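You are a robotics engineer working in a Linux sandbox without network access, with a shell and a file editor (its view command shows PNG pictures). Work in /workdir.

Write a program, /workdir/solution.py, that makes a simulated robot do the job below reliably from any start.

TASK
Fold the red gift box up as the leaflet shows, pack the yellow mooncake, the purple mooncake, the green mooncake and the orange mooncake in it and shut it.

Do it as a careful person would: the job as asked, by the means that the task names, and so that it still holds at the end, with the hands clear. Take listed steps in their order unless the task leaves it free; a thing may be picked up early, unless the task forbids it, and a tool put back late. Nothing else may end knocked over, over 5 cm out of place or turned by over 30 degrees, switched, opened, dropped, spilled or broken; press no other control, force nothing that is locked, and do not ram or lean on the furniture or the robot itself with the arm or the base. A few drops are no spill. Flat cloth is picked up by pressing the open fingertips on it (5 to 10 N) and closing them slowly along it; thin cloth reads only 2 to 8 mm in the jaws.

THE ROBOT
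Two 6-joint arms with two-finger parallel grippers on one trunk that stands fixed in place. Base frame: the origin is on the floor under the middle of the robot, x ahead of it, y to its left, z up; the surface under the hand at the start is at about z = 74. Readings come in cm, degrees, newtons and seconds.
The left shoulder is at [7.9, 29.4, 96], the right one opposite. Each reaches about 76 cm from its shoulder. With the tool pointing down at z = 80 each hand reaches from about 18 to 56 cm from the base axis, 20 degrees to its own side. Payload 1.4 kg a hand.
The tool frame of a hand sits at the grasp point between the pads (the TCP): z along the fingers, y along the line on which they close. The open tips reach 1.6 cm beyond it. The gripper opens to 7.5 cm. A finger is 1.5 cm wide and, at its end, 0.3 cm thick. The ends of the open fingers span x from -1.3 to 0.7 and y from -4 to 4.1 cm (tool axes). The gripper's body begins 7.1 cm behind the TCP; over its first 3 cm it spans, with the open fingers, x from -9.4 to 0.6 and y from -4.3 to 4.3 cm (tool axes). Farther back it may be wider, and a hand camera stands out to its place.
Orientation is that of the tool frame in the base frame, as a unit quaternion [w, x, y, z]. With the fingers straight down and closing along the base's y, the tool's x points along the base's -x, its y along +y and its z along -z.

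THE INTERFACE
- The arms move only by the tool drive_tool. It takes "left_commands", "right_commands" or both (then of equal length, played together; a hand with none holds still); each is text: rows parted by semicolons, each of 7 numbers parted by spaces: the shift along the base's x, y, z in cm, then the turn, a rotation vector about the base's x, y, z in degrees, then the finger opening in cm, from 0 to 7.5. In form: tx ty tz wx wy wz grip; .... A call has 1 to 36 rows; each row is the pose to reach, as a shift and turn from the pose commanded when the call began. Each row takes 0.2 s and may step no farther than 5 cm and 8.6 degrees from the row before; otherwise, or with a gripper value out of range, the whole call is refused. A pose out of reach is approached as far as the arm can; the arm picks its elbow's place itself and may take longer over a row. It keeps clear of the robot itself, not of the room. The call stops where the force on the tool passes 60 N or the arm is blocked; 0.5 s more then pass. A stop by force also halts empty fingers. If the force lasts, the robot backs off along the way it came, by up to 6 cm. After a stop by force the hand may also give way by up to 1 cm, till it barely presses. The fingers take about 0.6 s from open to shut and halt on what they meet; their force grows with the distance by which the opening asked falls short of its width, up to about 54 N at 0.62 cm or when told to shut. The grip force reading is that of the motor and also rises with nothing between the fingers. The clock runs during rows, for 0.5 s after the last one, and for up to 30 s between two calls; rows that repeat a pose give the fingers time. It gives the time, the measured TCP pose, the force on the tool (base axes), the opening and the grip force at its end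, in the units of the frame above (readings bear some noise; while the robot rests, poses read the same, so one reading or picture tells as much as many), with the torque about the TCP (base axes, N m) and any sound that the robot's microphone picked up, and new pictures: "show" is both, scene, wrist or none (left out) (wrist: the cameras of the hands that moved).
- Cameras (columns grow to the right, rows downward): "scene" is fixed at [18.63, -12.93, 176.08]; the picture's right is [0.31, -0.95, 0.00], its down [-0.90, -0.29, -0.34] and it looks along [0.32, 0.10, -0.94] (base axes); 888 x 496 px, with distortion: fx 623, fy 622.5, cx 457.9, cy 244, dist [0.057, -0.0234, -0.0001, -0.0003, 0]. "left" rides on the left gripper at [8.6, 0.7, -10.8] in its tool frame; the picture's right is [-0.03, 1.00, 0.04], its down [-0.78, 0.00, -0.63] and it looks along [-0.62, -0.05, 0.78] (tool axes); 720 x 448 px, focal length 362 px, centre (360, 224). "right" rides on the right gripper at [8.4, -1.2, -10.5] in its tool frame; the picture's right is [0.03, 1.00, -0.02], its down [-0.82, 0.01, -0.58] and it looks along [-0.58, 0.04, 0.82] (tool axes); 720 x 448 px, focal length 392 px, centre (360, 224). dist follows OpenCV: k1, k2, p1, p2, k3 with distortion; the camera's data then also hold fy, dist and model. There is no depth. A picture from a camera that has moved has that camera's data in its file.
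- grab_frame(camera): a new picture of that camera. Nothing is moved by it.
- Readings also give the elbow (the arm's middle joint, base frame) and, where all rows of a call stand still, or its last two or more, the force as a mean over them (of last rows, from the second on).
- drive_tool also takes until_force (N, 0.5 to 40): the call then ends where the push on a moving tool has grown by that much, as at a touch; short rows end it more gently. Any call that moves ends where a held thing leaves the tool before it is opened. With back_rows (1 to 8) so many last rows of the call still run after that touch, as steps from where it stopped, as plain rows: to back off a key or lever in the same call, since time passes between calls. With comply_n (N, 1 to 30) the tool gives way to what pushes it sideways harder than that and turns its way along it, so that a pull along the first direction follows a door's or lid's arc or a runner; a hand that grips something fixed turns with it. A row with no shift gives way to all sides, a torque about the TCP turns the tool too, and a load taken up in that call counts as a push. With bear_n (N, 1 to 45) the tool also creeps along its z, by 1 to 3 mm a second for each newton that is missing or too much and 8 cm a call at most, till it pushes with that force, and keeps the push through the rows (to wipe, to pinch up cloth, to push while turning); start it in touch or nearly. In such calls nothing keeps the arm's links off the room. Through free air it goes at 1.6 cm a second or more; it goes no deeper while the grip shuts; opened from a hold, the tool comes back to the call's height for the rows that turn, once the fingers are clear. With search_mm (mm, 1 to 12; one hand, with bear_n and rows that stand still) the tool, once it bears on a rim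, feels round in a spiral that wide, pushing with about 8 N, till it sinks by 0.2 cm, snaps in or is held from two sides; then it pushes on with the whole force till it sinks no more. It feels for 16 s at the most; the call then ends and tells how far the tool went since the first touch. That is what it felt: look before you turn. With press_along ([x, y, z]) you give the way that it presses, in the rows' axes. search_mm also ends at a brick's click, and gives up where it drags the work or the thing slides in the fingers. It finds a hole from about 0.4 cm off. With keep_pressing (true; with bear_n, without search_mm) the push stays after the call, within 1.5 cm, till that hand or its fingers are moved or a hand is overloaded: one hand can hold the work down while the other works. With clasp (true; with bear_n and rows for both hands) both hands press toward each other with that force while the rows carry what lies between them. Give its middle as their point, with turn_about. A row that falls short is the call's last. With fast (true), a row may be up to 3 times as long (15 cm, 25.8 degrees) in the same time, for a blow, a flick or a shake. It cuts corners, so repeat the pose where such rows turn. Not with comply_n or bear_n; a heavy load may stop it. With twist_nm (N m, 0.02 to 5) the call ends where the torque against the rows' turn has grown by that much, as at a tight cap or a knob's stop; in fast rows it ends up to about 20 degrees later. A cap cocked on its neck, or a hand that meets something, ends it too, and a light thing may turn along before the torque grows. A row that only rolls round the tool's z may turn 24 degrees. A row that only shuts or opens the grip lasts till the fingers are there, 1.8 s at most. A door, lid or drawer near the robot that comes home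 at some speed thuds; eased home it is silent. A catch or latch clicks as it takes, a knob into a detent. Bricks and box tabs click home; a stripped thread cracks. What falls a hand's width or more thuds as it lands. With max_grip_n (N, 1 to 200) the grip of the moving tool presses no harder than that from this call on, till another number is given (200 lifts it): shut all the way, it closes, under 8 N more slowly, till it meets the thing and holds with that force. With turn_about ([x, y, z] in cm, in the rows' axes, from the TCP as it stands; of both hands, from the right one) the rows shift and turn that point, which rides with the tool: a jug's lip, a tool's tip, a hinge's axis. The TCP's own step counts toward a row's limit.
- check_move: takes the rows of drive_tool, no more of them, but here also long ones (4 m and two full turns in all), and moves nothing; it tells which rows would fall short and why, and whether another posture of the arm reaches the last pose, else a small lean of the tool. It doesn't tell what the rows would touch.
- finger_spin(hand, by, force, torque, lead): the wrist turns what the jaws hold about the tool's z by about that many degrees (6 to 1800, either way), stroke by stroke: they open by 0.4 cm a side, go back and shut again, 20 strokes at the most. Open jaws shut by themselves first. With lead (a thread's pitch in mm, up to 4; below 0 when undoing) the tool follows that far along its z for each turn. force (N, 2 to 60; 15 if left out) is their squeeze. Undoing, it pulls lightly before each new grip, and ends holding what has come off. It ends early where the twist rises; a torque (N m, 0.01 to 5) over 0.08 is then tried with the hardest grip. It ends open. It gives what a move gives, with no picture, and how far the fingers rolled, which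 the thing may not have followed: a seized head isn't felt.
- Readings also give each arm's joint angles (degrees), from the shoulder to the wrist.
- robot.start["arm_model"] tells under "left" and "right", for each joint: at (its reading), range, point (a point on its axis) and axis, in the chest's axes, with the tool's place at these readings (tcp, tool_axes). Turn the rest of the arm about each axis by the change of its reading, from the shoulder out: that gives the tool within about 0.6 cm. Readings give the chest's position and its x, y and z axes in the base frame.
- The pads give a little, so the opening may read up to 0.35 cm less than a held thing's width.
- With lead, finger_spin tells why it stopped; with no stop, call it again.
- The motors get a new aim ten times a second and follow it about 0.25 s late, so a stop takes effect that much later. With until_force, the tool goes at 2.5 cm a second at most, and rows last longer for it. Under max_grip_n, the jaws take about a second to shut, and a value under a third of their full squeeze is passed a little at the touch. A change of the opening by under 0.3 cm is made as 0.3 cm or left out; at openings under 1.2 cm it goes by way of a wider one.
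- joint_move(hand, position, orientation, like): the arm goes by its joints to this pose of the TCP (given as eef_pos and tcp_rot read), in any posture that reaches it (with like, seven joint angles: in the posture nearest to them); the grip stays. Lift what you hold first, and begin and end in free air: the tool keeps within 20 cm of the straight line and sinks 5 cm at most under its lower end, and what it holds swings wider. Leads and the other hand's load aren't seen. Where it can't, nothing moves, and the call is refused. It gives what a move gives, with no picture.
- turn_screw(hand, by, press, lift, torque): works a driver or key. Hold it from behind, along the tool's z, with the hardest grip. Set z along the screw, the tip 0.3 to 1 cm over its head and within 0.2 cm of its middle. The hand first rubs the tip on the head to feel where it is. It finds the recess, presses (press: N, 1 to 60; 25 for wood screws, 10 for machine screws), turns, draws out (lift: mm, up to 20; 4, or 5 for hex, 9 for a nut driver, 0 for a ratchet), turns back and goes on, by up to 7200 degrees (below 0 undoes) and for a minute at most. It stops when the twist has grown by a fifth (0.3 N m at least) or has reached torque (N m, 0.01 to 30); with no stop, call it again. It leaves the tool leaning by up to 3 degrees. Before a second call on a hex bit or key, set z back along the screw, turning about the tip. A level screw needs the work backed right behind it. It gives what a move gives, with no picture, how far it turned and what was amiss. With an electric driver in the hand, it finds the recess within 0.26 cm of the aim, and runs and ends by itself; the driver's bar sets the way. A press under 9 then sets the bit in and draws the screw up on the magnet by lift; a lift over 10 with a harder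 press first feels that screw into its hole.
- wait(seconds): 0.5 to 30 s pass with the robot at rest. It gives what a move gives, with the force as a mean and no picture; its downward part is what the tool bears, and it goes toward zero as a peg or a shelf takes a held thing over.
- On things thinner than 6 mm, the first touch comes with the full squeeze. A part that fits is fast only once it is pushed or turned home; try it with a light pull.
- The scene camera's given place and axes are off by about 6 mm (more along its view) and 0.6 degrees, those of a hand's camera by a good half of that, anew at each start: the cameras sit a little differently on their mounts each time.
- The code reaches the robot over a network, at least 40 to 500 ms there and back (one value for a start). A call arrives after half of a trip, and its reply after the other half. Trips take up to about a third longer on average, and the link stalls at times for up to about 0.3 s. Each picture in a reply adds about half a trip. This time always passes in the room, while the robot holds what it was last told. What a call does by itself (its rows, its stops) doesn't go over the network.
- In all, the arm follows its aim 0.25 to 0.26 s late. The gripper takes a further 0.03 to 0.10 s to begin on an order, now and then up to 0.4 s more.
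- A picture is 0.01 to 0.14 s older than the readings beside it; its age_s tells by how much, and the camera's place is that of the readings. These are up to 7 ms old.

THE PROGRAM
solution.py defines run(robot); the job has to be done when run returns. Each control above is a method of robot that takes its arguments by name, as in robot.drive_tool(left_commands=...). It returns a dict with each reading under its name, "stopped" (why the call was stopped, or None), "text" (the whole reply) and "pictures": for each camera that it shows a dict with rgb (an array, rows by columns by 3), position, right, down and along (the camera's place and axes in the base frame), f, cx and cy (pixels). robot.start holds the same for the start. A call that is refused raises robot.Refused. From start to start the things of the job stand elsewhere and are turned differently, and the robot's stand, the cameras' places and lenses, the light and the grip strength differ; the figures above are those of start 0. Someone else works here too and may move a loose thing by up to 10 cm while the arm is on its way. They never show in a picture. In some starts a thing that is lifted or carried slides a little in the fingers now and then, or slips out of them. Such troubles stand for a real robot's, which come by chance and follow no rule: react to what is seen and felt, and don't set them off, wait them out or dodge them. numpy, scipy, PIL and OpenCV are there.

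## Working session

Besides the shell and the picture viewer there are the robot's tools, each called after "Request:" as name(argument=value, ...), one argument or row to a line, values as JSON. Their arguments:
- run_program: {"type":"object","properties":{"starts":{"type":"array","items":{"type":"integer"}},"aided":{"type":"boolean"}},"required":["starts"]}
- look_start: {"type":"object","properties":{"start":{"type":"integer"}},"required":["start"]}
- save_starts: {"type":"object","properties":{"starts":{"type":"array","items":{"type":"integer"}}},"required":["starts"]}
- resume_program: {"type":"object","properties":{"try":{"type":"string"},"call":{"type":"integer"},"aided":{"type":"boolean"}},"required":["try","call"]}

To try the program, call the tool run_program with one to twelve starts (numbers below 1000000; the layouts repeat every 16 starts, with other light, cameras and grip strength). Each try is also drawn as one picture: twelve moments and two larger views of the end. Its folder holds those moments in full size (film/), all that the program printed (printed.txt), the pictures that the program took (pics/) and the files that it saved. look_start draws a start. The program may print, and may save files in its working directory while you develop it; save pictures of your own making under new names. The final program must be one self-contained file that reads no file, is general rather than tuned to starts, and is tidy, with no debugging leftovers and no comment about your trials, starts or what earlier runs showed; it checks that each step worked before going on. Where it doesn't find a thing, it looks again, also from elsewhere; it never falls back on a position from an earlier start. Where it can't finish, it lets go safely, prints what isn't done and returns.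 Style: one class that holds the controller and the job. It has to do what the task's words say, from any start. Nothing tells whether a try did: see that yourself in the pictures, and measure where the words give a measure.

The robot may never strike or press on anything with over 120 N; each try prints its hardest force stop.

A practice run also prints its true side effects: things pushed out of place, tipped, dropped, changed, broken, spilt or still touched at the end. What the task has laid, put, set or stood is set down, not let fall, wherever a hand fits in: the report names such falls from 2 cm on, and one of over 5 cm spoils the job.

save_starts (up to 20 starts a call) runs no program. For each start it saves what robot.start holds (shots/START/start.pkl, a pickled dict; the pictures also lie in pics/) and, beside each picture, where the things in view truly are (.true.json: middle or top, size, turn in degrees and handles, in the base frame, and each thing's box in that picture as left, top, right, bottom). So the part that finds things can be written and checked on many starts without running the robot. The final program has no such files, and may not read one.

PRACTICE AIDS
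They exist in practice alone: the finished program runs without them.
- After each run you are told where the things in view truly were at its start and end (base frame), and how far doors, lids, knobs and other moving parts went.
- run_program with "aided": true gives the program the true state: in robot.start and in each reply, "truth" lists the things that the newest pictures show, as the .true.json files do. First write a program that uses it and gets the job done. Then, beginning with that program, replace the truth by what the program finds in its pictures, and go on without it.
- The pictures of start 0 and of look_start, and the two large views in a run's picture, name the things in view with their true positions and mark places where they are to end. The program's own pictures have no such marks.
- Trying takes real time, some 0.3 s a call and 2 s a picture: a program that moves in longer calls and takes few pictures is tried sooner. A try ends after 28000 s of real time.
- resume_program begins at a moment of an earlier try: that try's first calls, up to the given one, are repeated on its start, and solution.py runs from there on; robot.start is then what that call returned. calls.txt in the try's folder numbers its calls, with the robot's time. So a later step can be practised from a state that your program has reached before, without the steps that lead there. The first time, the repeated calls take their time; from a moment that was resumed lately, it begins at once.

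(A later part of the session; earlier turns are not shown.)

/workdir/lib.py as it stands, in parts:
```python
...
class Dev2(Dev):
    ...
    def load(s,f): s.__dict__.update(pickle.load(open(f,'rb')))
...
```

```bash
cd /workdir && cat dev.py rp.py; nproc; free -g | head -2; df -h . | tail -1
```

```text
from job import *
import pickle,time,os,sys,traceback,shutil
np.set_printoptions(suppress=True,linewidth=220,precision=1)
def fm(v): return ','.join('%.1f'%x for x in v)
def ab(n): return ''.join(x[0] for x in n.split()) if n!='lid' else 'lid'
class Spy:
    def __init__(s,robot,job): s.robot=robot;s.job=job;s.start=robot.start;s.Refused=robot.Refused
    def __getattr__(s,n):
        f=getattr(s.robot,n)
        def g(**k):
            s.job.n+=1;r=f(**k);s.job.note(r);return r
        return g
class Dev(GiftBoxJob):
    def __init__(s,robot):
        s.n=0;s.T={};s.fresh={};s.f=open('log.txt','w');s.nobs=0
        super().__init__(Spy(robot,s));s.note(robot.start);shutil.copy('/workdir/job.py','job_used.py')
    def log(s,*a): print(*a,file=s.f,flush=True)
    def note(s,r):
        for e in r.get('truth') or []:
            n=e['name'].replace('red gift box ','');s.T[n]=e;s.fresh[n]=s.n
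        ex={k:v for k,v in r.items() if not k.startswith(('left_','right_','chest','stopped in')) and 'allow a turn' not in k and k not in('text','t','truth','pictures','arm_model') and v}
        if ex: s.log('   !!',ex)
        elif re.search('click|thud|crack|sound|heard',r.get('text','')): s.log('   !! snd',re.findall('.{0,30}(?:click|thud|crack).{0,30}',r['text']))
    def tru(s,since,changed=False):
        o=[];last=s.__dict__.setdefault('last',{})
        for n,e in s.T.items():
            if s.fresh[n]<since: continue
            if 'now' in e: v='%s=%.0f'%(ab(n),e['now']);key=np.array([e['now']/2.])
            elif n=='red gift box': v='box(%.1f %.1f %.1f %d t%d)'%(*e['centre'],e['yaw']+90,e['tilt']);key=np.r_[np.array(e['centre'])*4,e['yaw']/1.5,e['tilt']/1.5]
            elif 'cake' in n and 'red gift box' in s.T and np.linalg.norm(np.subtract(e['centre'],s.T['red gift box']['centre']))<8 and n.split()[0] not in s.carried.values():
                b=s.T['red gift box'];p=np.subtract(e['centre'],b['centre'])@turn(Z*(b['yaw']+90));v='%s[%.1f %.1f %.1f]'%(n[:3],*p);key=np.r_[p*1.5,0,0]
            elif 'cake' in n: v='%s(%.1f %.1f %.1f %d t%d)'%(n[:3],*e['centre'],e['yaw'],e['tilt']);key=np.r_[np.array(e['centre'])*4,e['yaw']/2,e['tilt']/2]
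            else: continue
            if n not in last or np.abs(key-last[n]).max()>=1:
                if n in last or 'now' not in e or abs(e['now'])>2: o.append(v)
                last[n]=key
        return ' '.join(o)
    def play(s,hand,rws,**k):
        rows={hand:rws}
        who=[f.name for f in traceback.extract_stack() if f.name not in('play','move','<lambda>')][-1];info=[]
        for h,R in rows.items():
            ob=s.obstacles(h);c=np.min([s.clearance(h,m,g,ob,0 if who=='travel' else 9) for m,g,_ in R[::2]+R[-1:]],0);M=np.array([m for m,_,_ in R])
            lim=''.join(str(i+1) for i in np.flatnonzero(((M<=LOWEST+.01)|(M>=HIGHEST-.01)).any(0)))
            info.append(' '.join('%s:%.1f'%(n,v) for n,v in zip(('arm','card','table','trunk','leaf'),c) if v<(.5 if n!='card' or who=='travel' else -9))+(' LIM'+lim if lim else ''))
        try: super().play(hand,rws,**k)
        finally:
            for h,i in zip(rows,info):
                open('joints.txt','a').write(' '.join(map(str,[s.n,who,h,*s.aim[h].round(2),*s.motors(h).round(2),*s.drag[h].round(2),*s.push[h].round(1)]))+'\n')
                p=s.tip(h)[0];e=p-s.tip(h,s.aim[h])[0];t=s.tru(s.n);dull=who in('travel','let_up','hold_down') and not i and not t and np.abs(e).max()<1.3
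                s.log('%s%3d %s'%('.' if dull else ' ',s.n,who[:9]),h[0],fm(p),'e',fm(e),'w%.1f'%s.width(h),'F%.1f'%np.linalg.norm(s.push[h]) if who=='follow' else '',i,t)
    def view(s,*a):
        v=super().view(*a);t=s.tru(s.n)
        if t: s.log(' %3d view'%s.n,t)
        return v
    def observe(s,*cams,views=()):
        n0=s.n;views=list(views)+[s.view(c) for c in cams];t=time.process_time()
        pickle.dump(dict(state=s.state.copy(),doubt=s.doubt.copy(),T={k:v for k,v in s.T.items() if s.fresh[k]>=n0},reading={k:v for k,v in s.reading.items() if k!='pictures'},cakes=s.cakes,red_level=s.red_level,
            views=[(v.camera,dict(v.picture,rgb=cv2.imencode('.jpg',v.picture['rgb'],[1,97,cv2.IMWRITE_JPEG_SAMPLING_FACTOR,cv2.IMWRITE_JPEG_SAMPLING_FACTOR_444])[1])) for v in views]),open('obs%03d.pkl'%s.n,'wb'))
        r=super().observe(views=views);b=s.T.get('red gift box');sd=np.sqrt(np.diag(s.doubt))
        d=s.state[:4]-(np.r_[b['centre'][:2],b['centre'][2]-.15,b['yaw']+90] if b else 0)
        s.log(' %3d OBS %s %.2f'%(s.n,''.join(v.camera[0] for v in views),r),fm(d),*['%s=%.0f%s%s'%(ab(n),s.angle(n),'?' if sd[i]>4 else '','(%.0f)'%s.T[n]['now'] if s.fresh.get(n,-1)>=n0 and abs(s.T[n]['now']-s.angle(n))>3 else '') for n,i in CREASE.items() if abs(s.angle(n))>3 or (s.fresh.get(n,-1)>=n0 and abs(s.T[n]['now'])>3)],'%.1fs'%(time.process_time()-t))
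        s.mark()
        return r
    def go(s,steps,resume=None):
        if resume:
            d=pickle.load(open('/workdir/runs/%s/at%03d.pkl'%resume,'rb'));d.pop('T');d.pop('fresh');s.__dict__.update(d)
        for st in steps:
            s.log('==',st,'from call',s.n,'t',s.reading['t'])
            try: exec(st,globals(),dict(s=s))
            except Exception: s.log('EXC',repr(sys.exc_info()[1]),[(f.name,f.lineno) for f in traceback.extract_tb(sys.exc_info()[2])][2:]);break
            s.mark()
        s.last={};s.log('END',s.n,'t%d'%s.reading['t'],s.tru(0))
    def mark(s):
        pickle.dump({k:v for k,v in s.__dict__.items() if k not in('robot','f','reading')},open('at%03d.pkl'%s.n,'wb'))
    def measure(s,view,place):
        r=super().measure(view,place);T=[(np.linalg.norm(place[:2]-e['centre'][:2]),k,e) for k,e in s.T.items() if 'cake' in k]
        if T: d,k,e=min(T,key=lambda t:t[0]);s.log(' %3d MEAS'%s.n,k[:3],'d%.1f'%d,'%.2f err %s y%.0f sz%.1f h%d'%(r.score,fm(r.place[:2]-e['centre'][:2]),wrap(r.place[3]-e['yaw'],90),r.size-e['size'][0],r.hue) if r else 'NONE')
        return r
    def until(s,aim,done,action,*a):
        def act(i):
            s.log('--',aim,s.n,'AGAIN%d'%i if i else '');s.mark();return action(i)
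        super().until(aim,done,act,*a)
    def wall(s,h,tag):
        o,t,i=[s.T[h+' '+n]['now'] for n in SIDE_WALL]
        s.log('  W',tag,'w%.2f'%s.width(h),o,t,'Y%.3f'%(9.8+6.3*cos(o)+.7*cos(o+t)+6.4*cos(o+t+i)),'z%.3f'%(6.3*sin(o)+.7*sin(o+t)+6.4*sin(o+t+i)-.15*abs(cos(o+t+i))),s.T[h+' back ear']['now'],s.T['red gift box']['tilt'],s.clicks or '')
    def dwell(s,*a):
        super().dwell(*a);f=sys._getframe(1)
        if f.f_code.co_name=='seat_tabs' and s.T: s.wall(f.f_locals['hand'],fm(s.push[f.f_locals['hand']]))
    def snap(s,h,name,target,half=40):
        v=s.view(h);P=s.frame(h)[0]+s.frame(h)[1]@target;px=project(v.picture,s.camera_pose(s.state,v),P)
        im=cv2.getRectSubPix(v.picture['rgb'],(3*half,2*half),tuple(map(float,px)))
        cv2.imwrite(name+'.png',cv2.resize(im,(600,400),interpolation=cv2.INTER_CUBIC)[...,::-1])
ALL='s.survey();s.make_room();s.fold_end_walls();s.fold_ears();s.fold_side_walls();s.pack_cakes();s.fold_lid_flaps();s.close_box()'
"compact report of the last (or given) batch"
import sys,glob,re,os
n=sys.argv[1] if len(sys.argv)>1 else sorted(os.listdir('runs'))[-1][:3]
for d in sorted(glob.glob('runs/%s*'%n),key=lambda d:int(d.split('start')[1])):
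    print('##',d[5:]);step=''
    if not os.path.exists(d+'/log.txt'): continue
    k=0
    for l in open(d+'/log.txt'):
        l=re.sub(' +',' ',l.strip());w=l.split()
        if l.startswith('=='): step=w[1][2:12]+'@'+w[4];continue
        if ' OBS ' in l:
            e=[float(x) for x in w[4].split(',')];bad=[m[0] for m in re.finditer(r'\w+=(-?\d+)\??\((-?\d+)\)',l) if abs(int(m[1])-int(m[2]))>14]
            if float(w[3])>.6 and not bad and max(map(abs,e[:3]))<1.5 and abs((e[3]+180)%360-180)<3.5: continue
            l=' '.join(w[:5]+bad)
        elif 'click' in l: continue
        elif l.startswith('!!'): l=re.sub(r"hand out of reach, approached as far as the arm can|; the commanded pose.*|[{}']|row \d+:? ?",'',l)[:100]
        elif not re.search('AGAIN|EXC|^END|NONE|NOTE',l): continue
        k+=1
        if k<14 or re.match('EXC|END',l): print(' ',step,l[:330 if l[:3]=='END' else 200]);step=''
2
               total        used        free      shared  buff/cache   available
Mem:               3           0           3           0           0           3
/dev/vda        252G  2.9G   79G   4% /
```

```bash
cd /workdir && python3 rp.py 096 | cut -c1-200 | head -60; grep -n -A32 '^== s.fold_ears' runs/096_start3/log.txt | cut -c1-170
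```

```text
## 096_start3
  fold_ears(@260 280 OBS ls 0.29 -0.1,-0.5,-4.6,-2.1
   283 OBS ls 0.20 -0.1,-0.5,-4.6,-2.1
   286 OBS ls 0.26 -0.1,-0.5,-4.6,-2.1
   -- fold the right inner wall 303 AGAIN1
   323 OBS rs 0.26 -0.7,-0.7,-4.5,0.4
   326 OBS rs 0.18 -0.7,-0.7,-4.5,0.4
   329 OBS rs 0.25 -0.7,-0.7,-4.5,0.4
   353 OBS ls 0.90 0.9,-0.3,-0.1,0.4 lfe=86?(5)
   356 OBS ls 0.90 0.9,-0.2,-0.1,0.5 lfe=86?(5)
   359 OBS ls 0.90 0.9,-0.3,-0.1,0.4 lfe=98?(5)
   403 OBS rs 0.86 1.0,-0.2,-0.1,-0.0 lfe=97?(3) rfe=90?(5)
   406 OBS rs 0.86 0.9,-0.3,-0.1,-0.1 lfe=97?(3) rfe=90?(5)
   409 OBS rs 0.82 0.9,-0.2,-0.1,-0.1 lfe=97?(3) rfe=98?(5)
  fold_side_@427 EXC Unfinished('could not fold the right outer wall') [('fold_side_walls', 1614), ('bend', 1565), ('until', 82), ('until', 1562)]
   END 465 t909 box(44.8 -1.2 75.0 3 t0) yel(45.9 35.4 76.2 -82 t0) pur(43.3 -44.9 76.2 69 t0) gre(35.6 38.4 76.2 167 t0) ora(37.0 -56.6 76.2 -41 t0) rfe=5 riw=23 fw=87 lfe=3 rbe=93 bw=48 liw=26 lbe=8
## 096_start4
  fold_end_w@174 !! right : "(the arm would meet the robots body; short by 0.6 cm and 1.0 degrees)"
   !! stopped: stopped in (right hand): the force on the tool passed its limit at 62 N (the readings ar
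   EXC Unfinished('the right hand was stopped: stopped in row 5 (right hand): the force on the tool passed its limit at 62 N (the readings are from after the stop); the commanded pose is now the measu
   END 212 t314 box(37.6 2.4 73.3 4 t0) yel(39.7 47.4 74.3 -153 t0) pur(44.3 -45.0 74.3 -23 t0) gre(34.2 -48.5 74.3 55 t0) ora(47.7 40.0 74.3 -166 t0) bw=38 llw=27
## 096_start10
  make_room(@24 41 MEAS gre d9.3 NONE
   47 MEAS gre d5.3 NONE
   52 MEAS yel d13.6 NONE
   67 MEAS gre d7.4 NONE
   73 MEAS ora d14.9 NONE
   76 MEAS gre d10.0 NONE
   81 MEAS yel d25.6 NONE
   83 MEAS yel d16.1 NONE
   89 MEAS gre d8.4 NONE
   EXC Unfinished('the orange mooncake is not to be found') [('make_room', 1580), ('locate', 1448)]
   END 93 t123 box(39.6 -2.0 74.6 25 t0) yel(38.3 -30.8 75.6 -17 t0) pur(59.1 -28.3 75.6 -82 t0) gre(42.0 27.1 75.6 94 t0) ora(51.6 26.7 75.6 -147 t0)
## 096_start14
  fold_end_w@162 198 OBS lrs 0.80 0.4,0.2,-0.3,-0.1 lid=15(0)
   -- fold the back wall 199 AGAIN1
   218 OBS ls 0.33 -0.8,-0.4,-4.2,-0.1 lid=15?(0) llw=18?(42)
   221 OBS ls 0.36 -0.8,-0.4,-4.2,-0.1 lid=15?(0) llw=18?(42)
   224 OBS ls 0.35 -0.8,-0.4,-4.2,-0.1 lid=15?(0) llw=18?(42)
   -- slide the box into reach 258 AGAIN1
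   -- slide the box into reach 264 AGAIN2
   -- slide the box into reach 270 AGAIN3
   -- slide the box into reach 276 AGAIN4
   EXC Unfinished('could not slide the box into reach') [('fold_end_walls', 1592), ('until', 82), ('until', 1562)]
   END 282 t476 box(44.5 0.3 73.6 17 t0) yel(40.9 51.6 74.8 121 t0) pur(28.8 51.1 74.8 -136 t0) gre(46.0 -40.3 74.8 164 t0) ora(36.7 -34.5 74.8 82 t0) bw=57 llw=44
232:== s.fold_ears() from call 260 t 459.2
233--- fold the left inner wall 260 
234-.261 travel r -11.0,31.1,22.6 e 0.1,0.1,0.3 w7.5   
235-.262 travel l -1.3,20.4,3.9 e -0.3,0.3,-0.4 w7.5   
236- 263 lever l -1.1,20.3,1.0 e -0.1,0.2,-0.3 w7.5   
237- 264 settle l -1.1,20.0,1.0 e -0.1,-0.1,-0.3 w7.5   
238- 265 settle l -1.3,20.3,0.9 e -0.3,0.2,-0.4 w7.5   
239- 266 settle l -1.0,20.0,1.1 e -0.0,-0.1,-0.1 w7.5   
240- 267 settle l -0.9,20.0,1.2 e 0.1,-0.0,-0.1 w7.5   
241- 268 lever l -0.9,19.7,0.3 e 0.1,0.8,0.1 w7.5   
242- 269 lever l -1.6,20.2,-0.1 e -0.6,0.5,-0.3 w7.4   
243- 270 lever l -1.7,20.2,-0.1 e -0.7,0.4,-0.4 w7.4   
244- 271 lever l -1.7,20.3,-0.2 e -0.7,0.3,-0.3 w7.3   
245- 272 lever l -1.8,20.2,-0.4 e -0.8,0.1,-0.5 w7.3   
246- 273 lever l -1.8,20.1,-0.4 e -0.8,-0.2,-0.4 w7.0   
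247- 274 lever l -1.4,18.1,2.4 e -0.4,-0.6,-0.6 w6.5   lwt=2 liw=53
248- 276 lever l -1.2,18.5,3.1 e -0.2,-0.3,0.2 w7.0   liw=27
249- 277 lever l -1.2,18.6,8.7 e 0.1,0.1,0.5 w7.5   box(44.2 -2.9 77.5 0 t23)
250- 278 travel l -4.7,26.9,15.0 e 0.2,0.2,0.2 w7.5   box(45.3 -2.9 79.5 0 t44) lwt=-0
251- 280 OBS ls 0.29 -0.1,-0.5,-4.6,-2.1 fw=82? bw=41? lfe=-41?(-45) liw=18?(26) rfe=-44? rlw=31? 1.8s
252-.281 travel l -6.4,26.4,14.1 e 0.2,-0.0,-0.1 w7.5   
253- 283 OBS ls 0.20 -0.1,-0.5,-4.6,-2.1 fw=82? bw=41? lfe=-41?(-45) liw=18?(26) rfe=-44? rlw=31? 1.9s
254-.284 travel l -0.2,28.4,14.9 e -0.2,0.2,0.0 w7.5   
255- 286 OBS ls 0.26 -0.1,-0.5,-4.6,-2.1 fw=82? bw=41? lfe=-41?(-45) liw=18?(26) rfe=-44? rlw=31? 1.7s
256--- fold the right inner wall 286 
257-.287 travel l -13.1,37.1,22.4 e 0.4,0.1,0.1 w7.5   
258- 288 travel r -1.8,20.3,3.8 e -0.8,0.2,-0.5 w7.5   box(45.0 -1.5 75.8 5 t7) bw=46
259- 289 lever r -1.3,20.2,1.2 e -0.3,0.1,-0.1 w7.5   box(44.9 -1.5 75.0 5 t0) bw=48
260- 290 settle r -1.0,20.0,1.2 e 0.0,-0.0,-0.1 w7.5   
261- 291 lever r -0.6,19.8,0.5 e 0.4,0.9,0.3 w7.5   
262- 292 lever r -1.2,20.6,0.1 e -0.2,0.8,-0.2 w7.5   
263- 293 lever r -1.2,20.7,-0.0 e -0.2,0.8,-0.2 w7.3   
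264- 294 lever r -1.3,20.6,-0.2 e -0.3,0.5,-0.4 w7.3   
```

```bash
cd /workdir && sed -n '/^== s.fold_end_walls/,/^== s.fold_ears/p' runs/096_start3/log.txt | grep -v settle | cut -c1-150; ls runs/096_start3 runs/096_start3/film | head -30
```

```text
== s.fold_end_walls() from call 163 t 230.0
.164 travel l 3.8,7.2,13.5 e -0.8,0.2,-0.3 w7.5   
 166 OBS ls 0.97 1.0,-0.5,-0.0,0.1 0.0s
-- fold the back wall 166 
.167 travel l -6.4,40.2,22.4 e 0.5,0.1,0.3 w7.5   
.168 travel r 19.8,11.6,3.9 e -0.2,0.0,-0.3 w6.9   
 169 lever r 19.9,11.6,1.0 e -0.1,0.0,-0.2 w6.9   
 174 lever r 20.3,11.2,0.6 e 0.3,0.8,0.4 w7.0   
 175 lever r 19.5,12.1,-0.2 e -0.5,0.9,-0.4 w6.9   
 176 lever r 19.5,12.1,-0.1 e -0.5,0.8,-0.3 w6.8   
 177 lever r 19.4,12.1,-0.5 e -0.6,0.6,-0.7 w6.8   
 178 lever r 19.3,11.9,-0.7 e -0.7,0.2,-0.8 w6.8   
 179 lever r 19.3,11.6,-0.7 e -0.7,-0.2,-0.8 w6.2   
 180 lever r 19.5,9.9,1.6 e -0.5,-0.7,-1.0 w5.6   LIM3 rlw=53
 182 lever r 20.1,9.9,3.1 e 0.1,-0.6,0.5 w6.2   LIM3 rlw=27
 183 lever r 20.1,10.1,8.3 e -0.0,0.2,0.2 w7.5   LIM3 
.184 travel r 12.4,18.5,14.7 e 0.1,0.4,0.1 w7.5   
 186 OBS rs 0.96 1.1,-0.5,-0.1,-0.2 rlw=29 0.1s
 187 travel r 19.4,14.9,4.8 e 0.2,-0.0,-0.0 w4.5   LIM3 
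.188 travel l 0.8,2.0,4.1 e -0.2,0.0,-0.2 w6.0   
.189 hold_down l 0.2,2.6,-0.4 e -0.8,0.6,-0.7 w6.0   
 190 lift_back r 19.6,9.9,1.9 e 0.4,-0.2,0.5 w0.3   LIM3 rlw=41
 191 squeeze r 19.5,9.8,1.8 e 0.4,-0.3,0.5 w0.2   LIM3 
 192 lift_back r 17.9,10.2,7.5 e 0.8,0.0,0.2 w0.2   LIM3 bw=25 lid=3
 193 lift_back r 13.0,10.2,12.0 e 0.6,-0.0,0.5 w0.2   bw=56 lid=-1
 194 lift_back r 7.1,10.4,13.7 e 0.9,0.2,0.7 w0.2   LIM4 bw=79 rlw=43
 196 lift_back r 10.9,15.0,13.6 e 0.2,-0.0,0.3 w3.0   LIM4 bw=36 rlw=28
 199 OBS rls 0.77 0.8,-0.6,-0.1,-0.5 bw=31(36) lid=5(0) rlw=29 0.5s
.200 let_up l 0.8,2.6,3.8 e 0.3,-0.2,0.2 w6.0   
-- fold the back wall 200 
.201 travel l -3.6,2.9,4.3 e -0.1,-0.1,-0.0 w6.0   
.202 hold_down l -4.0,3.6,-0.3 e -0.5,0.6,-0.6 w6.0   
 203 travel r 14.2,17.9,5.3 e 0.3,-0.1,0.2 w3.0   LIM3 
 204 push_back r 13.7,9.0,1.6 e -0.3,1.0,-0.5 w3.0   bw=31 rlw=43
 205 push_back r 5.4,7.5,4.6 e 0.2,0.6,-0.6 w0.0   bw=110 rlw=28
 207 push_back r 11.0,7.0,3.6 e 0.0,-0.1,0.2 w0.0   bw=59
 208 push_back r 11.7,18.3,6.2 e 0.1,0.3,0.5 w0.0   LIM34 
 209 travel r 2.8,7.0,16.8 e -0.2,0.0,-0.0 w7.5   LIM4 
 211 OBS rs 0.93 1.2,-0.3,-0.0,-0.3 bw=58 rlw=28 0.2s
.212 let_up l -4.0,3.4,3.9 e 0.3,-0.0,0.3 w6.0   
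-- slide the box into reach 212 
.213 travel l -7.4,39.9,22.2 e -0.1,-0.0,0.0 w7.5   
.214 travel r 4.9,-0.2,3.9 e -0.3,-0.2,-0.4 w7.5   
.215 hold_down r 5.2,-0.0,0.2 e 0.0,-0.0,-0.1 w7.5   
 216 slide_box r 7.9,-4.3,0.4 e 0.8,-1.1,0.1 w7.5   box(43.0 -3.3 75.1 2 t0) bw=43
.217 let_up r 5.7,-0.3,4.9 e 0.5,-0.2,0.5 w7.5   
 219 OBS rs 0.92 1.1,-0.4,-0.1,0.1 bw=43 rlw=26 0.0s
-- fold the front wall 219 
.220 travel r -12.3,30.0,22.3 e -0.1,0.0,0.1 w7.5   
.221 travel l -11.4,3.6,4.9 e -0.1,0.1,-0.4 w6.0   
 222 push_fron l -11.3,3.7,2.1 e -0.0,0.2,-0.2 w6.0   
.227 travel r 11.1,4.8,7.8 e 0.2,-0.2,-0.3 w2.0   
 228 push_fron r 13.9,4.9,4.9 e -0.2,-0.1,-0.1 w0.0   box(43.2 -3.2 76.4 2 t12)
 229 push_fron l -7.8,3.1,2.6 e 0.1,-0.4,0.3 w6.0   
 230 push_fron r 10.4,4.9,8.5 e 0.3,-0.1,0.1 w0.0   
.231 travel r 3.6,7.1,3.9 e -0.2,0.1,-0.4 w3.5   
 232 hold_down r 2.9,7.4,-0.5 e -0.9,0.4,-0.8 w3.5   box(43.7 -2.9 75.0 -1 t0) fw=16
 235 OBS lrs 0.82 1.3,-0.5,-0.1,0.4 fw=13(16) bw=40(44) rlw=28 0.0s
 236 follow l -9.3,3.2,1.6 e -0.4,-0.3,-0.1 w5.7 F2.3  
 237 follow l -9.2,3.2,2.1 e -0.6,-0.3,-0.4 w5.5 F3.0  fw=20
 238 follow l -8.9,3.2,2.9 e -0.5,-0.3,-0.3 w5.5 F4.1  fw=28
 239 follow l -8.2,3.2,4.0 e -0.4,-0.3,0.1 w5.5 F4.4  fw=38
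 240 follow l -6.9,3.3,5.4 e 0.5,-0.2,0.8 w5.1 F5.1  fw=57
 241 follow l -6.5,3.3,5.7 e 0.4,-0.2,0.4 w5.1 F4.8  fw=62
 242 follow l -6.2,3.3,5.8 e 0.1,-0.2,0.1 w5.1 F4.7  fw=65
 243 follow l -5.9,3.4,6.0 e -0.1,-0.1,-0.2 w5.1 F4.9  fw=70
 244 follow l -5.1,3.5,6.5 e 0.1,0.0,0.0 w5.1 F5.1  fw=80
 245 follow l -4.4,3.5,6.5 e 0.1,-0.0,0.0 w5.1 F5.0  fw=88
 246 follow l -3.7,3.5,6.6 e 0.1,-0.0,0.1 w5.1 F4.9  fw=96
 247 follow l -3.0,3.5,6.4 e 0.0,0.0,0.1 w5.1 F4.7  fw=104
 248 follow l -2.6,3.5,6.2 e -0.1,0.0,0.1 w5.1 F4.7  fw=110
 249 follow l -1.8,3.5,5.9 e -0.0,0.0,0.1 w5.1 F5.1  fw=119
 250 follow l -1.0,3.5,5.4 e 0.2,-0.0,-0.1 w5.1 F5.2  fw=130
 251 follow l -0.7,3.5,5.1 e 0.0,0.0,-0.0 w5.1 F4.7  fw=136
 252 push_fron l -0.2,4.1,2.1 e -0.3,0.6,-2.1 w5.0   rfe=-77 fw=161 lfe=-77
 254 push_fron l -5.6,3.5,6.6 e 0.2,-0.0,0.4 w5.1   rfe=-45 fw=96 lfe=-45
 255 push_fron l -10.4,3.4,5.0 e 0.2,-0.1,0.2 w7.0   fw=84
 256 push_fron l -9.1,3.1,9.5 e 0.3,-0.3,0.5 w7.0   
 259 OBS lrs 0.85 1.3,-0.6,-0.1,-0.1 fw=82 bw=41(44) lfe=-41(-45) rfe=-44 rlw=31(28) 0.4s
.260 let_up r 2.3,6.9,4.0 e -0.0,-0.5,0.4 w3.5   
== s.fold_ears() from call 260 t 459.2
runs/096_start3:
at000.pkl
at003.pkl
at005.pkl
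at007.pkl
at009.pkl
at014.pkl
at016.pkl
at018.pkl
at020.pkl
at024.pkl
at163.pkl
at166.pkl
at186.pkl
at199.pkl
at200.pkl
at211.pkl
at212.pkl
at219.pkl
at235.pkl
at259.pkl
at260.pkl
at280.pkl
at283.pkl
at286.pkl
at303.pkl
at323.pkl
at326.pkl
at329.pkl
at331.pkl
```

```bash
cd /workdir && sed -n '/^== s.fold_end_walls/,/^== s.fold_ears/p' runs/096_start14/log.txt | grep -v settle | cut -c1-150
```

```text
== s.fold_end_walls() from call 162 t 206.4
.163 travel l 4.5,6.7,13.8 e -0.1,-0.2,-0.1 w7.5   
 165 OBS ls 0.96 0.3,0.1,-0.4,0.3 0.0s
-- fold the back wall 165 
.166 travel r -20.5,37.2,23.8 e 0.0,-0.0,-0.1 w7.5   
.167 travel l 19.9,11.7,4.0 e -0.1,0.2,-0.2 w6.8   
 168 lever l 20.0,11.7,1.0 e 0.0,0.2,-0.2 w6.8   
 173 lever l 20.3,11.3,0.3 e 0.3,0.9,0.1 w6.9   
 174 lever l 19.6,12.1,-0.2 e -0.4,0.8,-0.4 w6.8   
 175 lever l 19.6,12.2,-0.2 e -0.4,0.7,-0.4 w6.8   
 176 lever l 19.6,12.2,-0.3 e -0.4,0.6,-0.4 w6.6   
 177 lever l 19.5,12.1,-0.5 e -0.5,0.4,-0.6 w6.4   
 178 lever l 19.3,12.1,-0.8 e -0.7,0.2,-0.8 w6.3   
 179 lever l 19.2,9.8,2.4 e -0.7,-0.8,-0.3 w5.8   LIM3 llw=54
 181 lever l 19.7,10.1,3.3 e -0.3,-0.5,0.7 w6.3   LIM3 box(40.4 7.3 73.6 17 t0) llw=21
 182 lever l 19.5,10.4,8.9 e -0.1,0.3,0.6 w7.5   LIM3 box(40.9 7.0 73.6 17 t0)
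.183 travel l 12.3,18.4,14.7 e 0.1,0.3,0.1 w7.5   
 185 OBS ls 0.95 0.2,0.4,-0.4,-0.1 llw=21 0.2s
.186 travel l 19.3,15.0,4.7 e 0.1,0.0,-0.1 w4.8   
.187 travel r 1.0,1.5,4.3 e -0.0,-0.5,0.0 w6.0   
.188 hold_down r 0.2,1.8,-0.3 e -0.8,-0.2,-0.6 w6.0   
 189 lift_back l 19.2,10.3,1.2 e 0.0,0.2,-0.2 w1.9   llw=35
 190 squeeze l 19.2,10.4,1.1 e -0.0,0.3,-0.3 w0.2   llw=42
 191 lift_back l 17.2,10.3,6.8 e 0.1,0.1,-0.5 w0.2   bw=27
 192 lift_back l 12.3,10.1,11.2 e -0.1,-0.1,-0.3 w0.2   bw=61 lid=-6
 193 lift_back l 6.3,10.7,12.4 e 0.2,0.5,-0.6 w0.3   LIM4 box(40.3 7.2 73.6 21 t0) bw=82
 195 lift_back l 10.8,15.0,13.5 e 0.1,-0.0,0.3 w3.0   LIM4 bw=37 llw=24 lid=0
 198 OBS lrs 0.80 0.4,0.2,-0.3,-0.1 bw=25(37) lid=15(0) llw=27 0.5s
.199 let_up r 0.4,1.5,4.0 e 0.3,-0.2,0.3 w6.0   
-- fold the back wall 199 AGAIN1
.200 travel r -22.1,35.9,24.1 e -0.2,0.0,0.3 w7.5   
 201 travel l 19.5,11.6,3.8 e -0.5,0.1,-0.5 w7.0  card:-1.0 box(40.7 7.3 75.9 21 t20)
 202 lever l 19.9,11.5,1.2 e -0.1,-0.1,-0.1 w7.0   box(41.5 7.7 77.5 21 t36)
 206 lever l 20.2,10.4,0.2 e 0.2,0.1,0.1 w7.0   
 207 lever l 19.7,11.3,-0.4 e -0.3,0.8,-0.7 w6.9   
 208 lever l 19.6,11.4,-0.6 e -0.4,0.8,-0.8 w6.8   
 209 lever l 19.5,11.4,-0.8 e -0.5,0.6,-1.0 w6.8   
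 210 lever l 19.5,11.2,-0.8 e -0.5,0.3,-0.8 w6.7   
 211 lever l 19.4,11.2,-0.9 e -0.6,0.2,-0.9 w6.7   
 212 lever l 19.3,8.7,2.2 e -0.7,-0.9,-0.5 w5.7   LIM3 llw=78
 214 lever l 19.9,9.1,3.3 e -0.1,-0.4,0.6 w6.6   LIM3 llw=42
 215 lever l 19.8,9.1,8.8 e -0.1,-0.0,0.5 w7.5   LIM3 
 216 travel l 10.4,18.4,20.3 e 0.1,0.3,0.2 w7.5  card:-0.6 
 218 OBS ls 0.33 -0.8,-0.4,-4.2,-0.1 bw=25?(36) lid=15?(0) llw=18?(42) 1.9s
.219 travel l 8.7,17.9,19.4 e 0.1,0.1,-0.0 w7.5   
 221 OBS ls 0.36 -0.8,-0.4,-4.2,-0.1 bw=25?(36) lid=15?(0) llw=18?(42) 1.9s
.222 travel l 15.1,19.9,20.1 e -0.1,0.2,0.0 w7.5   
 224 OBS ls 0.35 -0.8,-0.4,-4.2,-0.1 bw=25?(36) lid=15?(0) llw=18?(42) 2.0s
 226 travel l 18.5,14.9,4.6 e -0.7,-0.1,-0.2 w4.5   LIM34 
 227 travel r 1.1,1.5,4.2 e 0.1,-0.5,-0.1 w6.0   box(40.6 7.5 75.8 21 t20) bw=35
 228 hold_down r 0.1,1.7,-0.2 e -0.9,-0.3,-0.5 w6.0   box(40.3 7.4 73.6 20 t0) bw=18 llw=40 lid=-2
 229 lift_back l 19.2,10.2,1.6 e 0.0,0.1,0.2 w2.1   bw=26 llw=45
 230 squeeze l 19.2,10.2,1.5 e -0.0,0.1,0.2 w0.0   llw=42
 231 lift_back l 16.9,10.2,7.5 e -0.2,0.0,0.2 w0.0   bw=37 llw=51
 232 lift_back l 11.9,10.2,11.4 e -0.5,0.0,-0.2 w0.0   bw=60 llw=56 lid=2
 233 lift_back l 5.8,10.3,13.1 e -0.4,0.2,0.1 w0.0   LIM4 bw=79 llw=68 lid=4
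 235 lift_back l 10.8,15.0,13.8 e 0.1,-0.0,0.5 w3.0   LIM4 bw=34 llw=45
 238 OBS lrs 0.85 -0.2,-0.7,-0.3,0.5 bw=28(34) lid=7 llw=44 0.4s
.239 let_up r 1.0,1.1,4.2 e 0.1,-0.2,0.2 w6.0   
-- fold the back wall 239 
.240 travel r -3.7,2.9,4.3 e -0.2,-0.1,-0.0 w6.0   
.241 hold_down r -4.5,3.3,-0.4 e -1.0,0.3,-0.7 w6.0   
.242 travel l 13.9,18.0,5.3 e -0.1,-0.0,0.2 w3.0   
 243 push_back l 13.9,8.6,1.9 e -0.1,0.6,-0.2 w3.0   bw=39 lid=-0
 244 push_back l 6.1,7.8,4.3 e 0.9,0.9,-0.9 w0.0   bw=114
 246 push_back l 10.9,7.1,3.4 e -0.1,-0.0,0.0 w0.0   bw=66
 247 push_back l 12.2,18.2,5.8 e 0.3,0.1,0.4 w0.0   bw=61
 248 travel l 2.8,7.1,16.6 e -0.2,0.2,-0.2 w7.5   LIM4 
 250 OBS ls 0.95 0.4,0.0,-0.3,0.5 bw=60 llw=45 0.2s
.251 let_up r -5.2,3.8,3.8 e 0.3,-0.0,0.3 w6.0   
-- slide the box into reach 251 
.252 travel r -21.2,36.5,24.0 e 0.1,0.1,0.2 w7.5   
.253 travel l 5.1,0.1,4.2 e -0.1,0.1,-0.1 w7.5   
.254 hold_down l 5.1,0.2,0.0 e -0.1,0.2,-0.3 w7.5   
 255 slide_box l 5.5,-9.1,0.2 e -0.5,-1.2,-0.1 w7.5   box(44.8 1.6 73.6 18 t0) bw=57
.256 let_up l 5.1,-0.1,4.6 e 0.0,-0.4,0.4 w7.5   
 258 OBS ls 0.95 -0.2,0.1,-0.2,-0.5 bw=56 llw=44 0.0s
-- slide the box into reach 258 AGAIN1
.259 travel l 5.0,0.2,4.2 e -0.2,0.2,-0.1 w7.5   
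.260 hold_down l 5.1,0.2,-0.0 e -0.1,0.2,-0.3 w7.5   
 261 slide_box l 2.8,-1.3,0.2 e -1.6,-0.4,-0.1 w7.5   box(44.7 0.6 73.6 17 t0)
.262 let_up l 5.1,-0.1,4.5 e -0.0,-0.2,0.3 w7.5   
 264 OBS ls 0.95 -0.2,0.2,-0.3,0.3 bw=56 llw=44 0.0s
-- slide the box into reach 264 AGAIN2
.265 travel l 5.1,0.0,4.2 e -0.1,0.0,-0.1 w7.5   
.266 hold_down l 5.2,0.0,0.0 e -0.0,0.0,-0.3 w7.5   
 267 slide_box l 3.4,-0.2,0.1 e -1.6,-0.2,-0.2 w7.5   
.268 let_up l 5.4,0.0,4.2 e 0.2,0.0,0.1 w7.5   
 270 OBS ls 0.95 -0.2,0.3,-0.3,0.4 bw=56 llw=44 0.0s
-- slide the box into reach 270 AGAIN3
.271 travel l 5.0,0.2,4.2 e -0.2,0.2,-0.1 w7.5   
.272 hold_down l 5.2,0.1,0.0 e -0.0,0.1,-0.3 w7.5   
 273 slide_box l 3.4,-0.4,0.1 e -1.5,-0.2,-0.2 w7.5   
.274 let_up l 5.5,-0.0,4.4 e 0.3,-0.1,0.4 w7.5   
 276 OBS ls 0.96 -0.1,0.2,-0.3,0.3 bw=56 llw=44 0.0s
-- slide the box into reach 276 AGAIN4
.277 travel l 5.0,0.2,4.3 e -0.2,0.2,-0.0 w7.5   
.278 hold_down l 5.1,0.1,0.0 e -0.1,0.1,-0.3 w7.5   
 279 slide_box l 3.3,-0.3,0.1 e -1.7,-0.2,-0.2 w7.5   box(44.5 0.3 73.6 17 t0)
.280 let_up l 5.5,0.0,4.5 e 0.3,-0.0,0.4 w7.5   
 282 OBS ls 0.95 -0.1,0.2,-0.3,0.3 bw=56 llw=44 0.0s
EXC Unfinished('could not slide the box into reach') [('fold_end_walls', 1592), ('until', 82), ('until', 1562)]
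END 282 t476 box(44.5 0.3 73.6 17 t0) yel(40.9 51.6 74.8 121 t0) pur(28.8 51.1 74.8 -136 t0) gre(46.0 -40.3 74.8 164 t0) ora(36.7 -34.5 74.8 82 t0) bw
```

```bash
cd /workdir && sed -n '/^ 329 OBS/,$p' runs/096_start3/log.txt | grep -v settle | cut -c1-130 | head -120; python3 -c "
import pickle,cv2,numpy as np
ims=[]
for n in (353,356,359):
    d=pickle.load(open('runs/096_start3/obs%d.pkl'%n,'rb'))
    ims.append(cv2.imdecode(d['views'][0][1]['rgb'],1)[...,::-1])
ims.append(cv2.resize(cv2.imdecode(d['views'][1][1]['rgb'],1)[150:450,150:632,::-1],(720,448)))
cv2.imwrite('v/m.png',np.vstack([np.hstack(ims[:2]),np.hstack(ims[2:])]))
"
```

```text
 329 OBS rs 0.25 -0.7,-0.7,-4.5,0.4 fw=85? bw=48? lfe=-41?(-45) liw=23? rfe=-45? rlw=28? riw=18?(22) 4.7s
 330 travel r 1.5,5.2,3.8 e 0.0,-0.3,-0.5 w4.2   box(44.6 -1.2 75.0 3 t0) bw=50
.331 hold_down r 0.8,6.1,-0.5 e -0.7,0.6,-0.8 w3.9   
-- fold the left front ear 331 
.332 travel l -12.7,14.5,4.1 e -0.4,0.1,-0.6 w5.0   
 333 fold_ear l -11.9,9.2,1.5 e 0.3,-0.2,-0.1 w1.1   
 334 follow l -9.8,11.7,2.3 e 0.4,-0.3,0.5 w0.0 F0.0  lfe=-38
 335 follow l -8.5,12.5,2.7 e 0.4,-0.5,0.8 w0.0 F0.0  lfe=-24
 336 follow l -7.3,13.0,2.0 e 0.2,-0.5,0.2 w0.0 F0.1  fw=86 lfe=-10
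 337 follow l -6.5,13.2,2.1 e -0.2,-0.5,0.1 w0.0 F0.1  lfe=1
 338 follow l -5.5,13.2,2.1 e -0.2,-0.4,-0.0 w0.0 F0.4  fw=90 lfe=17
 339 follow l -4.9,13.1,2.1 e -0.6,-0.2,-0.3 w0.0 F0.6  fw=95 lfe=25
 340 follow l -5.0,12.9,2.0 e -1.4,0.2,-0.7 w0.0 F1.1  
 341 follow l -5.2,12.7,1.9 e -2.2,0.9,-1.2 w0.0 F2.6  
 342 follow l -5.5,12.1,1.6 e -2.9,1.3,-1.6 w0.0 F5.1  
 343 follow l -5.9,11.2,1.8 e -3.5,1.4,-1.4 w0.0 F6.3  fw=99 low=-2 lwt=2
 344 follow l -6.1,9.8,2.3 e -3.6,1.0,-0.9 w0.0 F6.4  box(44.6 -1.2 75.3 2 t2) fw=107 low=-7 lwt=5
 345 follow l -7.6,6.8,3.4 e -4.7,-1.1,0.2 w0.0 F6.2  fw=102 low=-4 lwt=3
 346 follow l -7.2,6.8,3.5 e -3.8,-0.1,0.3 w0.0 F0.9  fw=104
 347 follow l -7.3,6.6,3.6 e -3.2,0.5,0.2 w0.0 F0.1  
 349 fold_ear l -5.4,12.3,2.2 e -2.0,-0.2,-0.7 w0.0   box(44.7 -1.2 75.0 2 t0) fw=96 lfe=20 low=-0
 350 fold_ear l -5.3,13.8,6.6 e 0.1,-0.4,0.3 w0.0   lfe=5
.351 travel l -7.9,16.5,17.8 e 0.6,-0.2,0.2 w7.5   
 353 OBS ls 0.90 0.9,-0.3,-0.1,0.4 fw=97 bw=50 lfe=86?(5) liw=27 rfe=-45? rlw=28 riw=21 0.5s
.354 travel l -10.0,16.5,17.1 e 0.1,0.0,0.0 w7.5   
 356 OBS ls 0.90 0.9,-0.2,-0.1,0.5 fw=97 bw=50 lfe=86?(5) liw=27 rfe=-42 rlw=28 riw=21 0.2s
.357 travel l -3.4,18.6,17.6 e 0.2,0.2,-0.1 w7.5   
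 359 OBS ls 0.90 0.9,-0.3,-0.1,0.4 fw=97 bw=50 lfe=98?(5) liw=27 rfe=-43 rlw=28 riw=21 0.2s
-- fold the left back ear 359 
.360 travel l 10.6,19.0,3.2 e -0.2,0.2,-0.3 w4.2   
 361 fold_ear l 10.5,13.4,1.0 e -0.3,-0.5,0.4 w0.0   LIM3 
 362 follow l 7.9,13.6,2.8 e -0.1,-0.2,-0.1 w0.0 F0.5  bw=58 lbe=18
 363 follow l 7.0,13.2,3.3 e -0.1,0.1,-0.5 w0.0 F0.6  lbe=28
 364 follow l 6.1,12.6,4.0 e -0.3,0.1,-0.3 w0.0 F1.1  bw=56 lbe=51
 365 follow l 5.3,11.7,4.5 e -0.6,-0.0,-0.1 w0.0 F1.2  lbe=67
 366 follow l 5.2,10.6,4.8 e -0.4,-0.1,-0.0 w0.0 F1.1  bw=53 lbe=82
 367 follow l 5.0,9.6,4.9 e -0.4,-0.2,-0.0 w0.0 F0.9  lbe=96
 368 follow l 5.2,8.7,4.9 e -0.3,-0.1,-0.0 w0.0 F0.6  lbe=109
 369 follow l 5.6,7.7,4.7 e -0.2,-0.1,0.0 w0.0 F0.7  lbe=122
 370 follow l 6.1,6.9,4.5 e -0.0,0.1,0.1 w0.0 F0.7  bw=47 lbe=132
 371 follow l 6.9,6.1,4.0 e 0.3,0.3,0.1 w0.0 F1.2  lbe=145
 373 fold_ear l 6.8,12.2,4.7 e 0.6,-0.1,0.4 w0.0   lbe=85
 374 fold_ear l 6.9,14.1,8.8 e 0.1,-0.2,0.1 w0.0   
.375 travel l 1.4,16.7,18.8 e 0.1,-0.1,0.2 w7.5   
 377 OBS ls 0.85 1.1,-0.4,-0.1,0.5 fw=97 bw=45 lfe=96? lbe=85 liw=25 rfe=-48 rlw=28 riw=20 0.3s
.378 let_up r 1.2,6.0,3.7 e 0.2,-0.3,0.2 w3.9   
.379 travel r -13.9,31.7,22.6 e 0.3,-0.1,0.3 w7.5   
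.380 travel l 0.0,5.6,4.1 e 0.0,0.1,-0.2 w5.4   
.381 hold_down l -0.6,5.8,-0.5 e -0.6,0.3,-0.8 w3.9   
-- fold the right front ear 381 
.382 travel r -11.5,14.7,5.7 e 0.0,-0.2,-0.0 w3.9   
 383 fold_ear r -11.0,9.6,2.8 e 0.5,-0.3,0.1 w0.0   
 384 follow r -9.2,12.0,2.6 e 0.3,-0.2,0.2 w0.0 F0.0  rfe=-27
 385 follow r -8.3,12.9,2.3 e 0.0,-0.1,0.0 w0.0 F0.0  rfe=-16
 386 follow r -7.2,13.0,2.1 e -0.1,-0.3,-0.0 w0.0 F0.1  rfe=-0
 387 follow r -5.9,13.2,2.0 e 0.1,-0.3,-0.0 w0.0 F0.4  rfe=17
 388 follow r -5.8,13.1,1.6 e -1.0,-0.3,-0.4 w0.0 F0.4  
 389 follow r -5.9,12.8,1.3 e -2.0,-0.4,-0.7 w0.0 F1.5  
 390 follow r -5.9,12.5,1.1 e -2.9,-0.1,-1.0 w0.0 F3.8  
 391 follow r -6.1,12.1,0.9 e -3.7,0.3,-1.4 w0.0 F5.9  
 392 follow r -6.5,11.4,0.9 e -4.5,0.6,-1.5 w0.0 F6.1  rfe=19 fw=98
 393 follow r -6.7,10.3,1.2 e -5.0,0.5,-1.2 w0.0 F6.3  row=-3 fw=104
 394 follow r -7.6,8.7,1.9 e -5.8,-0.3,-0.5 w0.0 F6.4  
 395 follow r -8.0,8.7,2.2 e -5.9,0.7,-0.2 w0.0 F3.1  
 396 follow r -8.3,8.8,2.4 e -5.6,1.8,-0.1 w0.0 F0.3  lfe=3
 397 follow r -8.5,8.7,2.5 e -5.0,2.5,-0.2 w0.0 F0.1  
 399 fold_ear r -6.1,11.6,1.2 e -3.3,-0.9,-1.0 w0.0   rfe=17 row=-0 fw=97
 400 fold_ear r -6.0,13.4,5.1 e 0.1,-0.1,-0.1 w0.0   rfe=7
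.401 travel r -7.3,16.4,17.6 e 0.6,-0.4,0.6 w7.5   
 403 OBS rs 0.86 1.0,-0.2,-0.1,-0.0 fw=97 bw=45 lfe=97?(3) lbe=85? liw=26 rfe=90?(5) rlw=29 riw=23 0.2s
.404 travel r -9.5,16.6,16.4 e 0.1,0.1,-0.0 w7.5   
 406 OBS rs 0.86 0.9,-0.3,-0.1,-0.1 fw=97 bw=45 lfe=97?(3) lbe=85? liw=29(26) rfe=90?(5) rlw=28 riw=24 0.3s
.407 travel r -3.0,18.5,17.0 e -0.0,0.1,-0.0 w7.5   
 409 OBS rs 0.82 0.9,-0.2,-0.1,-0.1 fw=98 bw=45 lfe=97?(3) lbe=85? liw=30(26) rfe=98?(5) rlw=28 riw=23 0.2s
-- fold the right back ear 409 
 410 travel r 11.0,19.0,2.8 e 0.0,0.2,-0.3 w4.2   LIM3 
 411 fold_ear r 11.5,13.7,1.1 e 0.5,-0.2,1.0 w1.1   LIM3 
 412 follow r 8.5,13.6,3.4 e 0.3,-0.2,0.6 w0.0 F0.5  LIM3 rbe=9 bw=52
 413 follow r 7.7,13.6,3.6 e 0.3,0.4,-0.1 w0.0 F0.2  rbe=15 bw=59
 414 follow r 6.0,12.3,4.3 e -0.8,-0.2,0.1 w0.0 F1.0  rbe=54 bw=56
 415 follow r 5.8,11.8,4.5 e -0.5,0.1,-0.2 w0.0 F0.4  rbe=60
 416 follow r 5.4,10.8,4.8 e -0.6,-0.0,-0.2 w0.0 F0.6  rbe=79
 417 follow r 5.8,9.7,5.1 e -0.1,-0.1,0.0 w0.0 F0.6  rbe=96 bw=52
 418 follow r 5.4,8.5,4.7 e -0.6,-0.2,-0.3 w0.0 F0.6  rbe=113
 419 follow r 6.0,7.7,4.7 e -0.1,-0.1,-0.1 w0.0 F0.3  rbe=128
 420 follow r 6.6,7.0,4.5 e 0.1,0.2,0.1 w0.0 F0.2  rbe=140 bw=50
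 421 follow r 7.4,6.3,3.9 e 0.5,0.4,0.0 w0.0 F0.7  rbe=158
 423 fold_ear r 7.3,12.4,4.5 e 0.7,0.0,0.1 w0.0   rbe=93 bw=48
 424 fold_ear r 7.3,14.5,8.5 e -0.0,0.1,-0.0 w0.0   
.425 travel r 1.3,16.7,18.3 e -0.3,-0.0,-0.3 w7.5   
 427 OBS rs 0.84 1.1,-0.3,-0.0,0.1 fw=98 bw=48 lfe=97?(3) lbe=85? liw=30(26) rfe=100? rbe=94 rlw=27 riw=22 0.3s
== s.fold_side_walls() from call 427 t 826.1
-- fold the right outer wall 427 
.428 travel r -1.5,22.1,4.4 e -0.5,0.1,-0.2 w5.3   
 429 raise_sid r -1.2,22.0,1.5 e -0.2,0.0,-0.1 w4.1   
 434 raise_sid r -1.0,5.0,12.2 e 0.0,-0.2,-0.0 w4.1   rfe=5 fw=87
 436 raise_sid r -0.6,15.9,9.9 e 0.4,-0.0,0.0 w4.1   rwt=-2
 437 raise_sid r 0.1,17.9,14.4 e 0.7,-0.0,0.5 w4.1   
 440 OBS rls 0.81 1.1,-0.3,-0.0,0.0 fw=98(87) bw=47 lfe=-15?(3) lbe=85 liw=30?(26) rfe=100?(5) rbe=93 rlw=27 rwt=6?(-2) riw=12?(23
-- fold the right outer wall 440 AGAIN1
.441 travel r -1.2,21.9,4.0 e -0.2,-0.2,-0.3 w4.1   
 442 raise_sid r -1.2,22.0,1.4 e -0.2,-0.1,0.1 w4.1   
 448 raise_sid r -0.8,5.1,12.0 e 0.2,-0.2,-0.3 w4.1   
 450 raise_sid r -0.9,16.1,9.4 e 0.1,0.1,-0.3 w4.1   
 451 raise_sid r -0.3,18.5,13.5 e 0.6,0.4,0.2 w4.1   
 454 OBS rls 0.81 1.1,-0.3,-0.0,0.0 fw=96?(87) bw=47 lfe=-11?(3) lbe=85 liw=29?(26) rfe=100?(5) rbe=93 rlw=27 rwt=4?(-1) riw=15?(2
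-- fold the right outer wall 454 AGAIN2
.455 travel r -1.6,22.3,4.0 e -0.6,0.2,-0.4 w4.1   
 456 raise_sid r -1.2,22.1,1.4 e -0.2,0.0,0.0 w4.1   
 459 raise_sid r -1.1,4.9,12.1 e -0.1,-0.4,-0.2 w4.1   
 461 raise_sid r -1.0,16.1,9.7 e 0.0,0.0,-0.0 w4.1   
 462 raise_sid r -0.6,17.9,14.0 e 0.4,-0.2,0.3 w4.1   
 465 OBS rls 0.84 1.0,-0.3,0.0,-0.1 fw=87 bw=47 lbe=85 liw=29?(26) rfe=100?(5) rbe=93 rlw=28 riw=20?(23) 1.2s
EXC Unfinished('could not fold the right outer wall') [('fold_side_walls', 1614), ('bend', 1565), ('until', 82), ('until', 1562)]
END 465 t909 box(44.8 -1.2 75.0 3 t0) yel(45.9 35.4 76.2 -82 t0) pur(43.3 -44.9 76.2 69 t0) gre(35.6 38.4 76.2 167 t0) ora(37.0 -5
```

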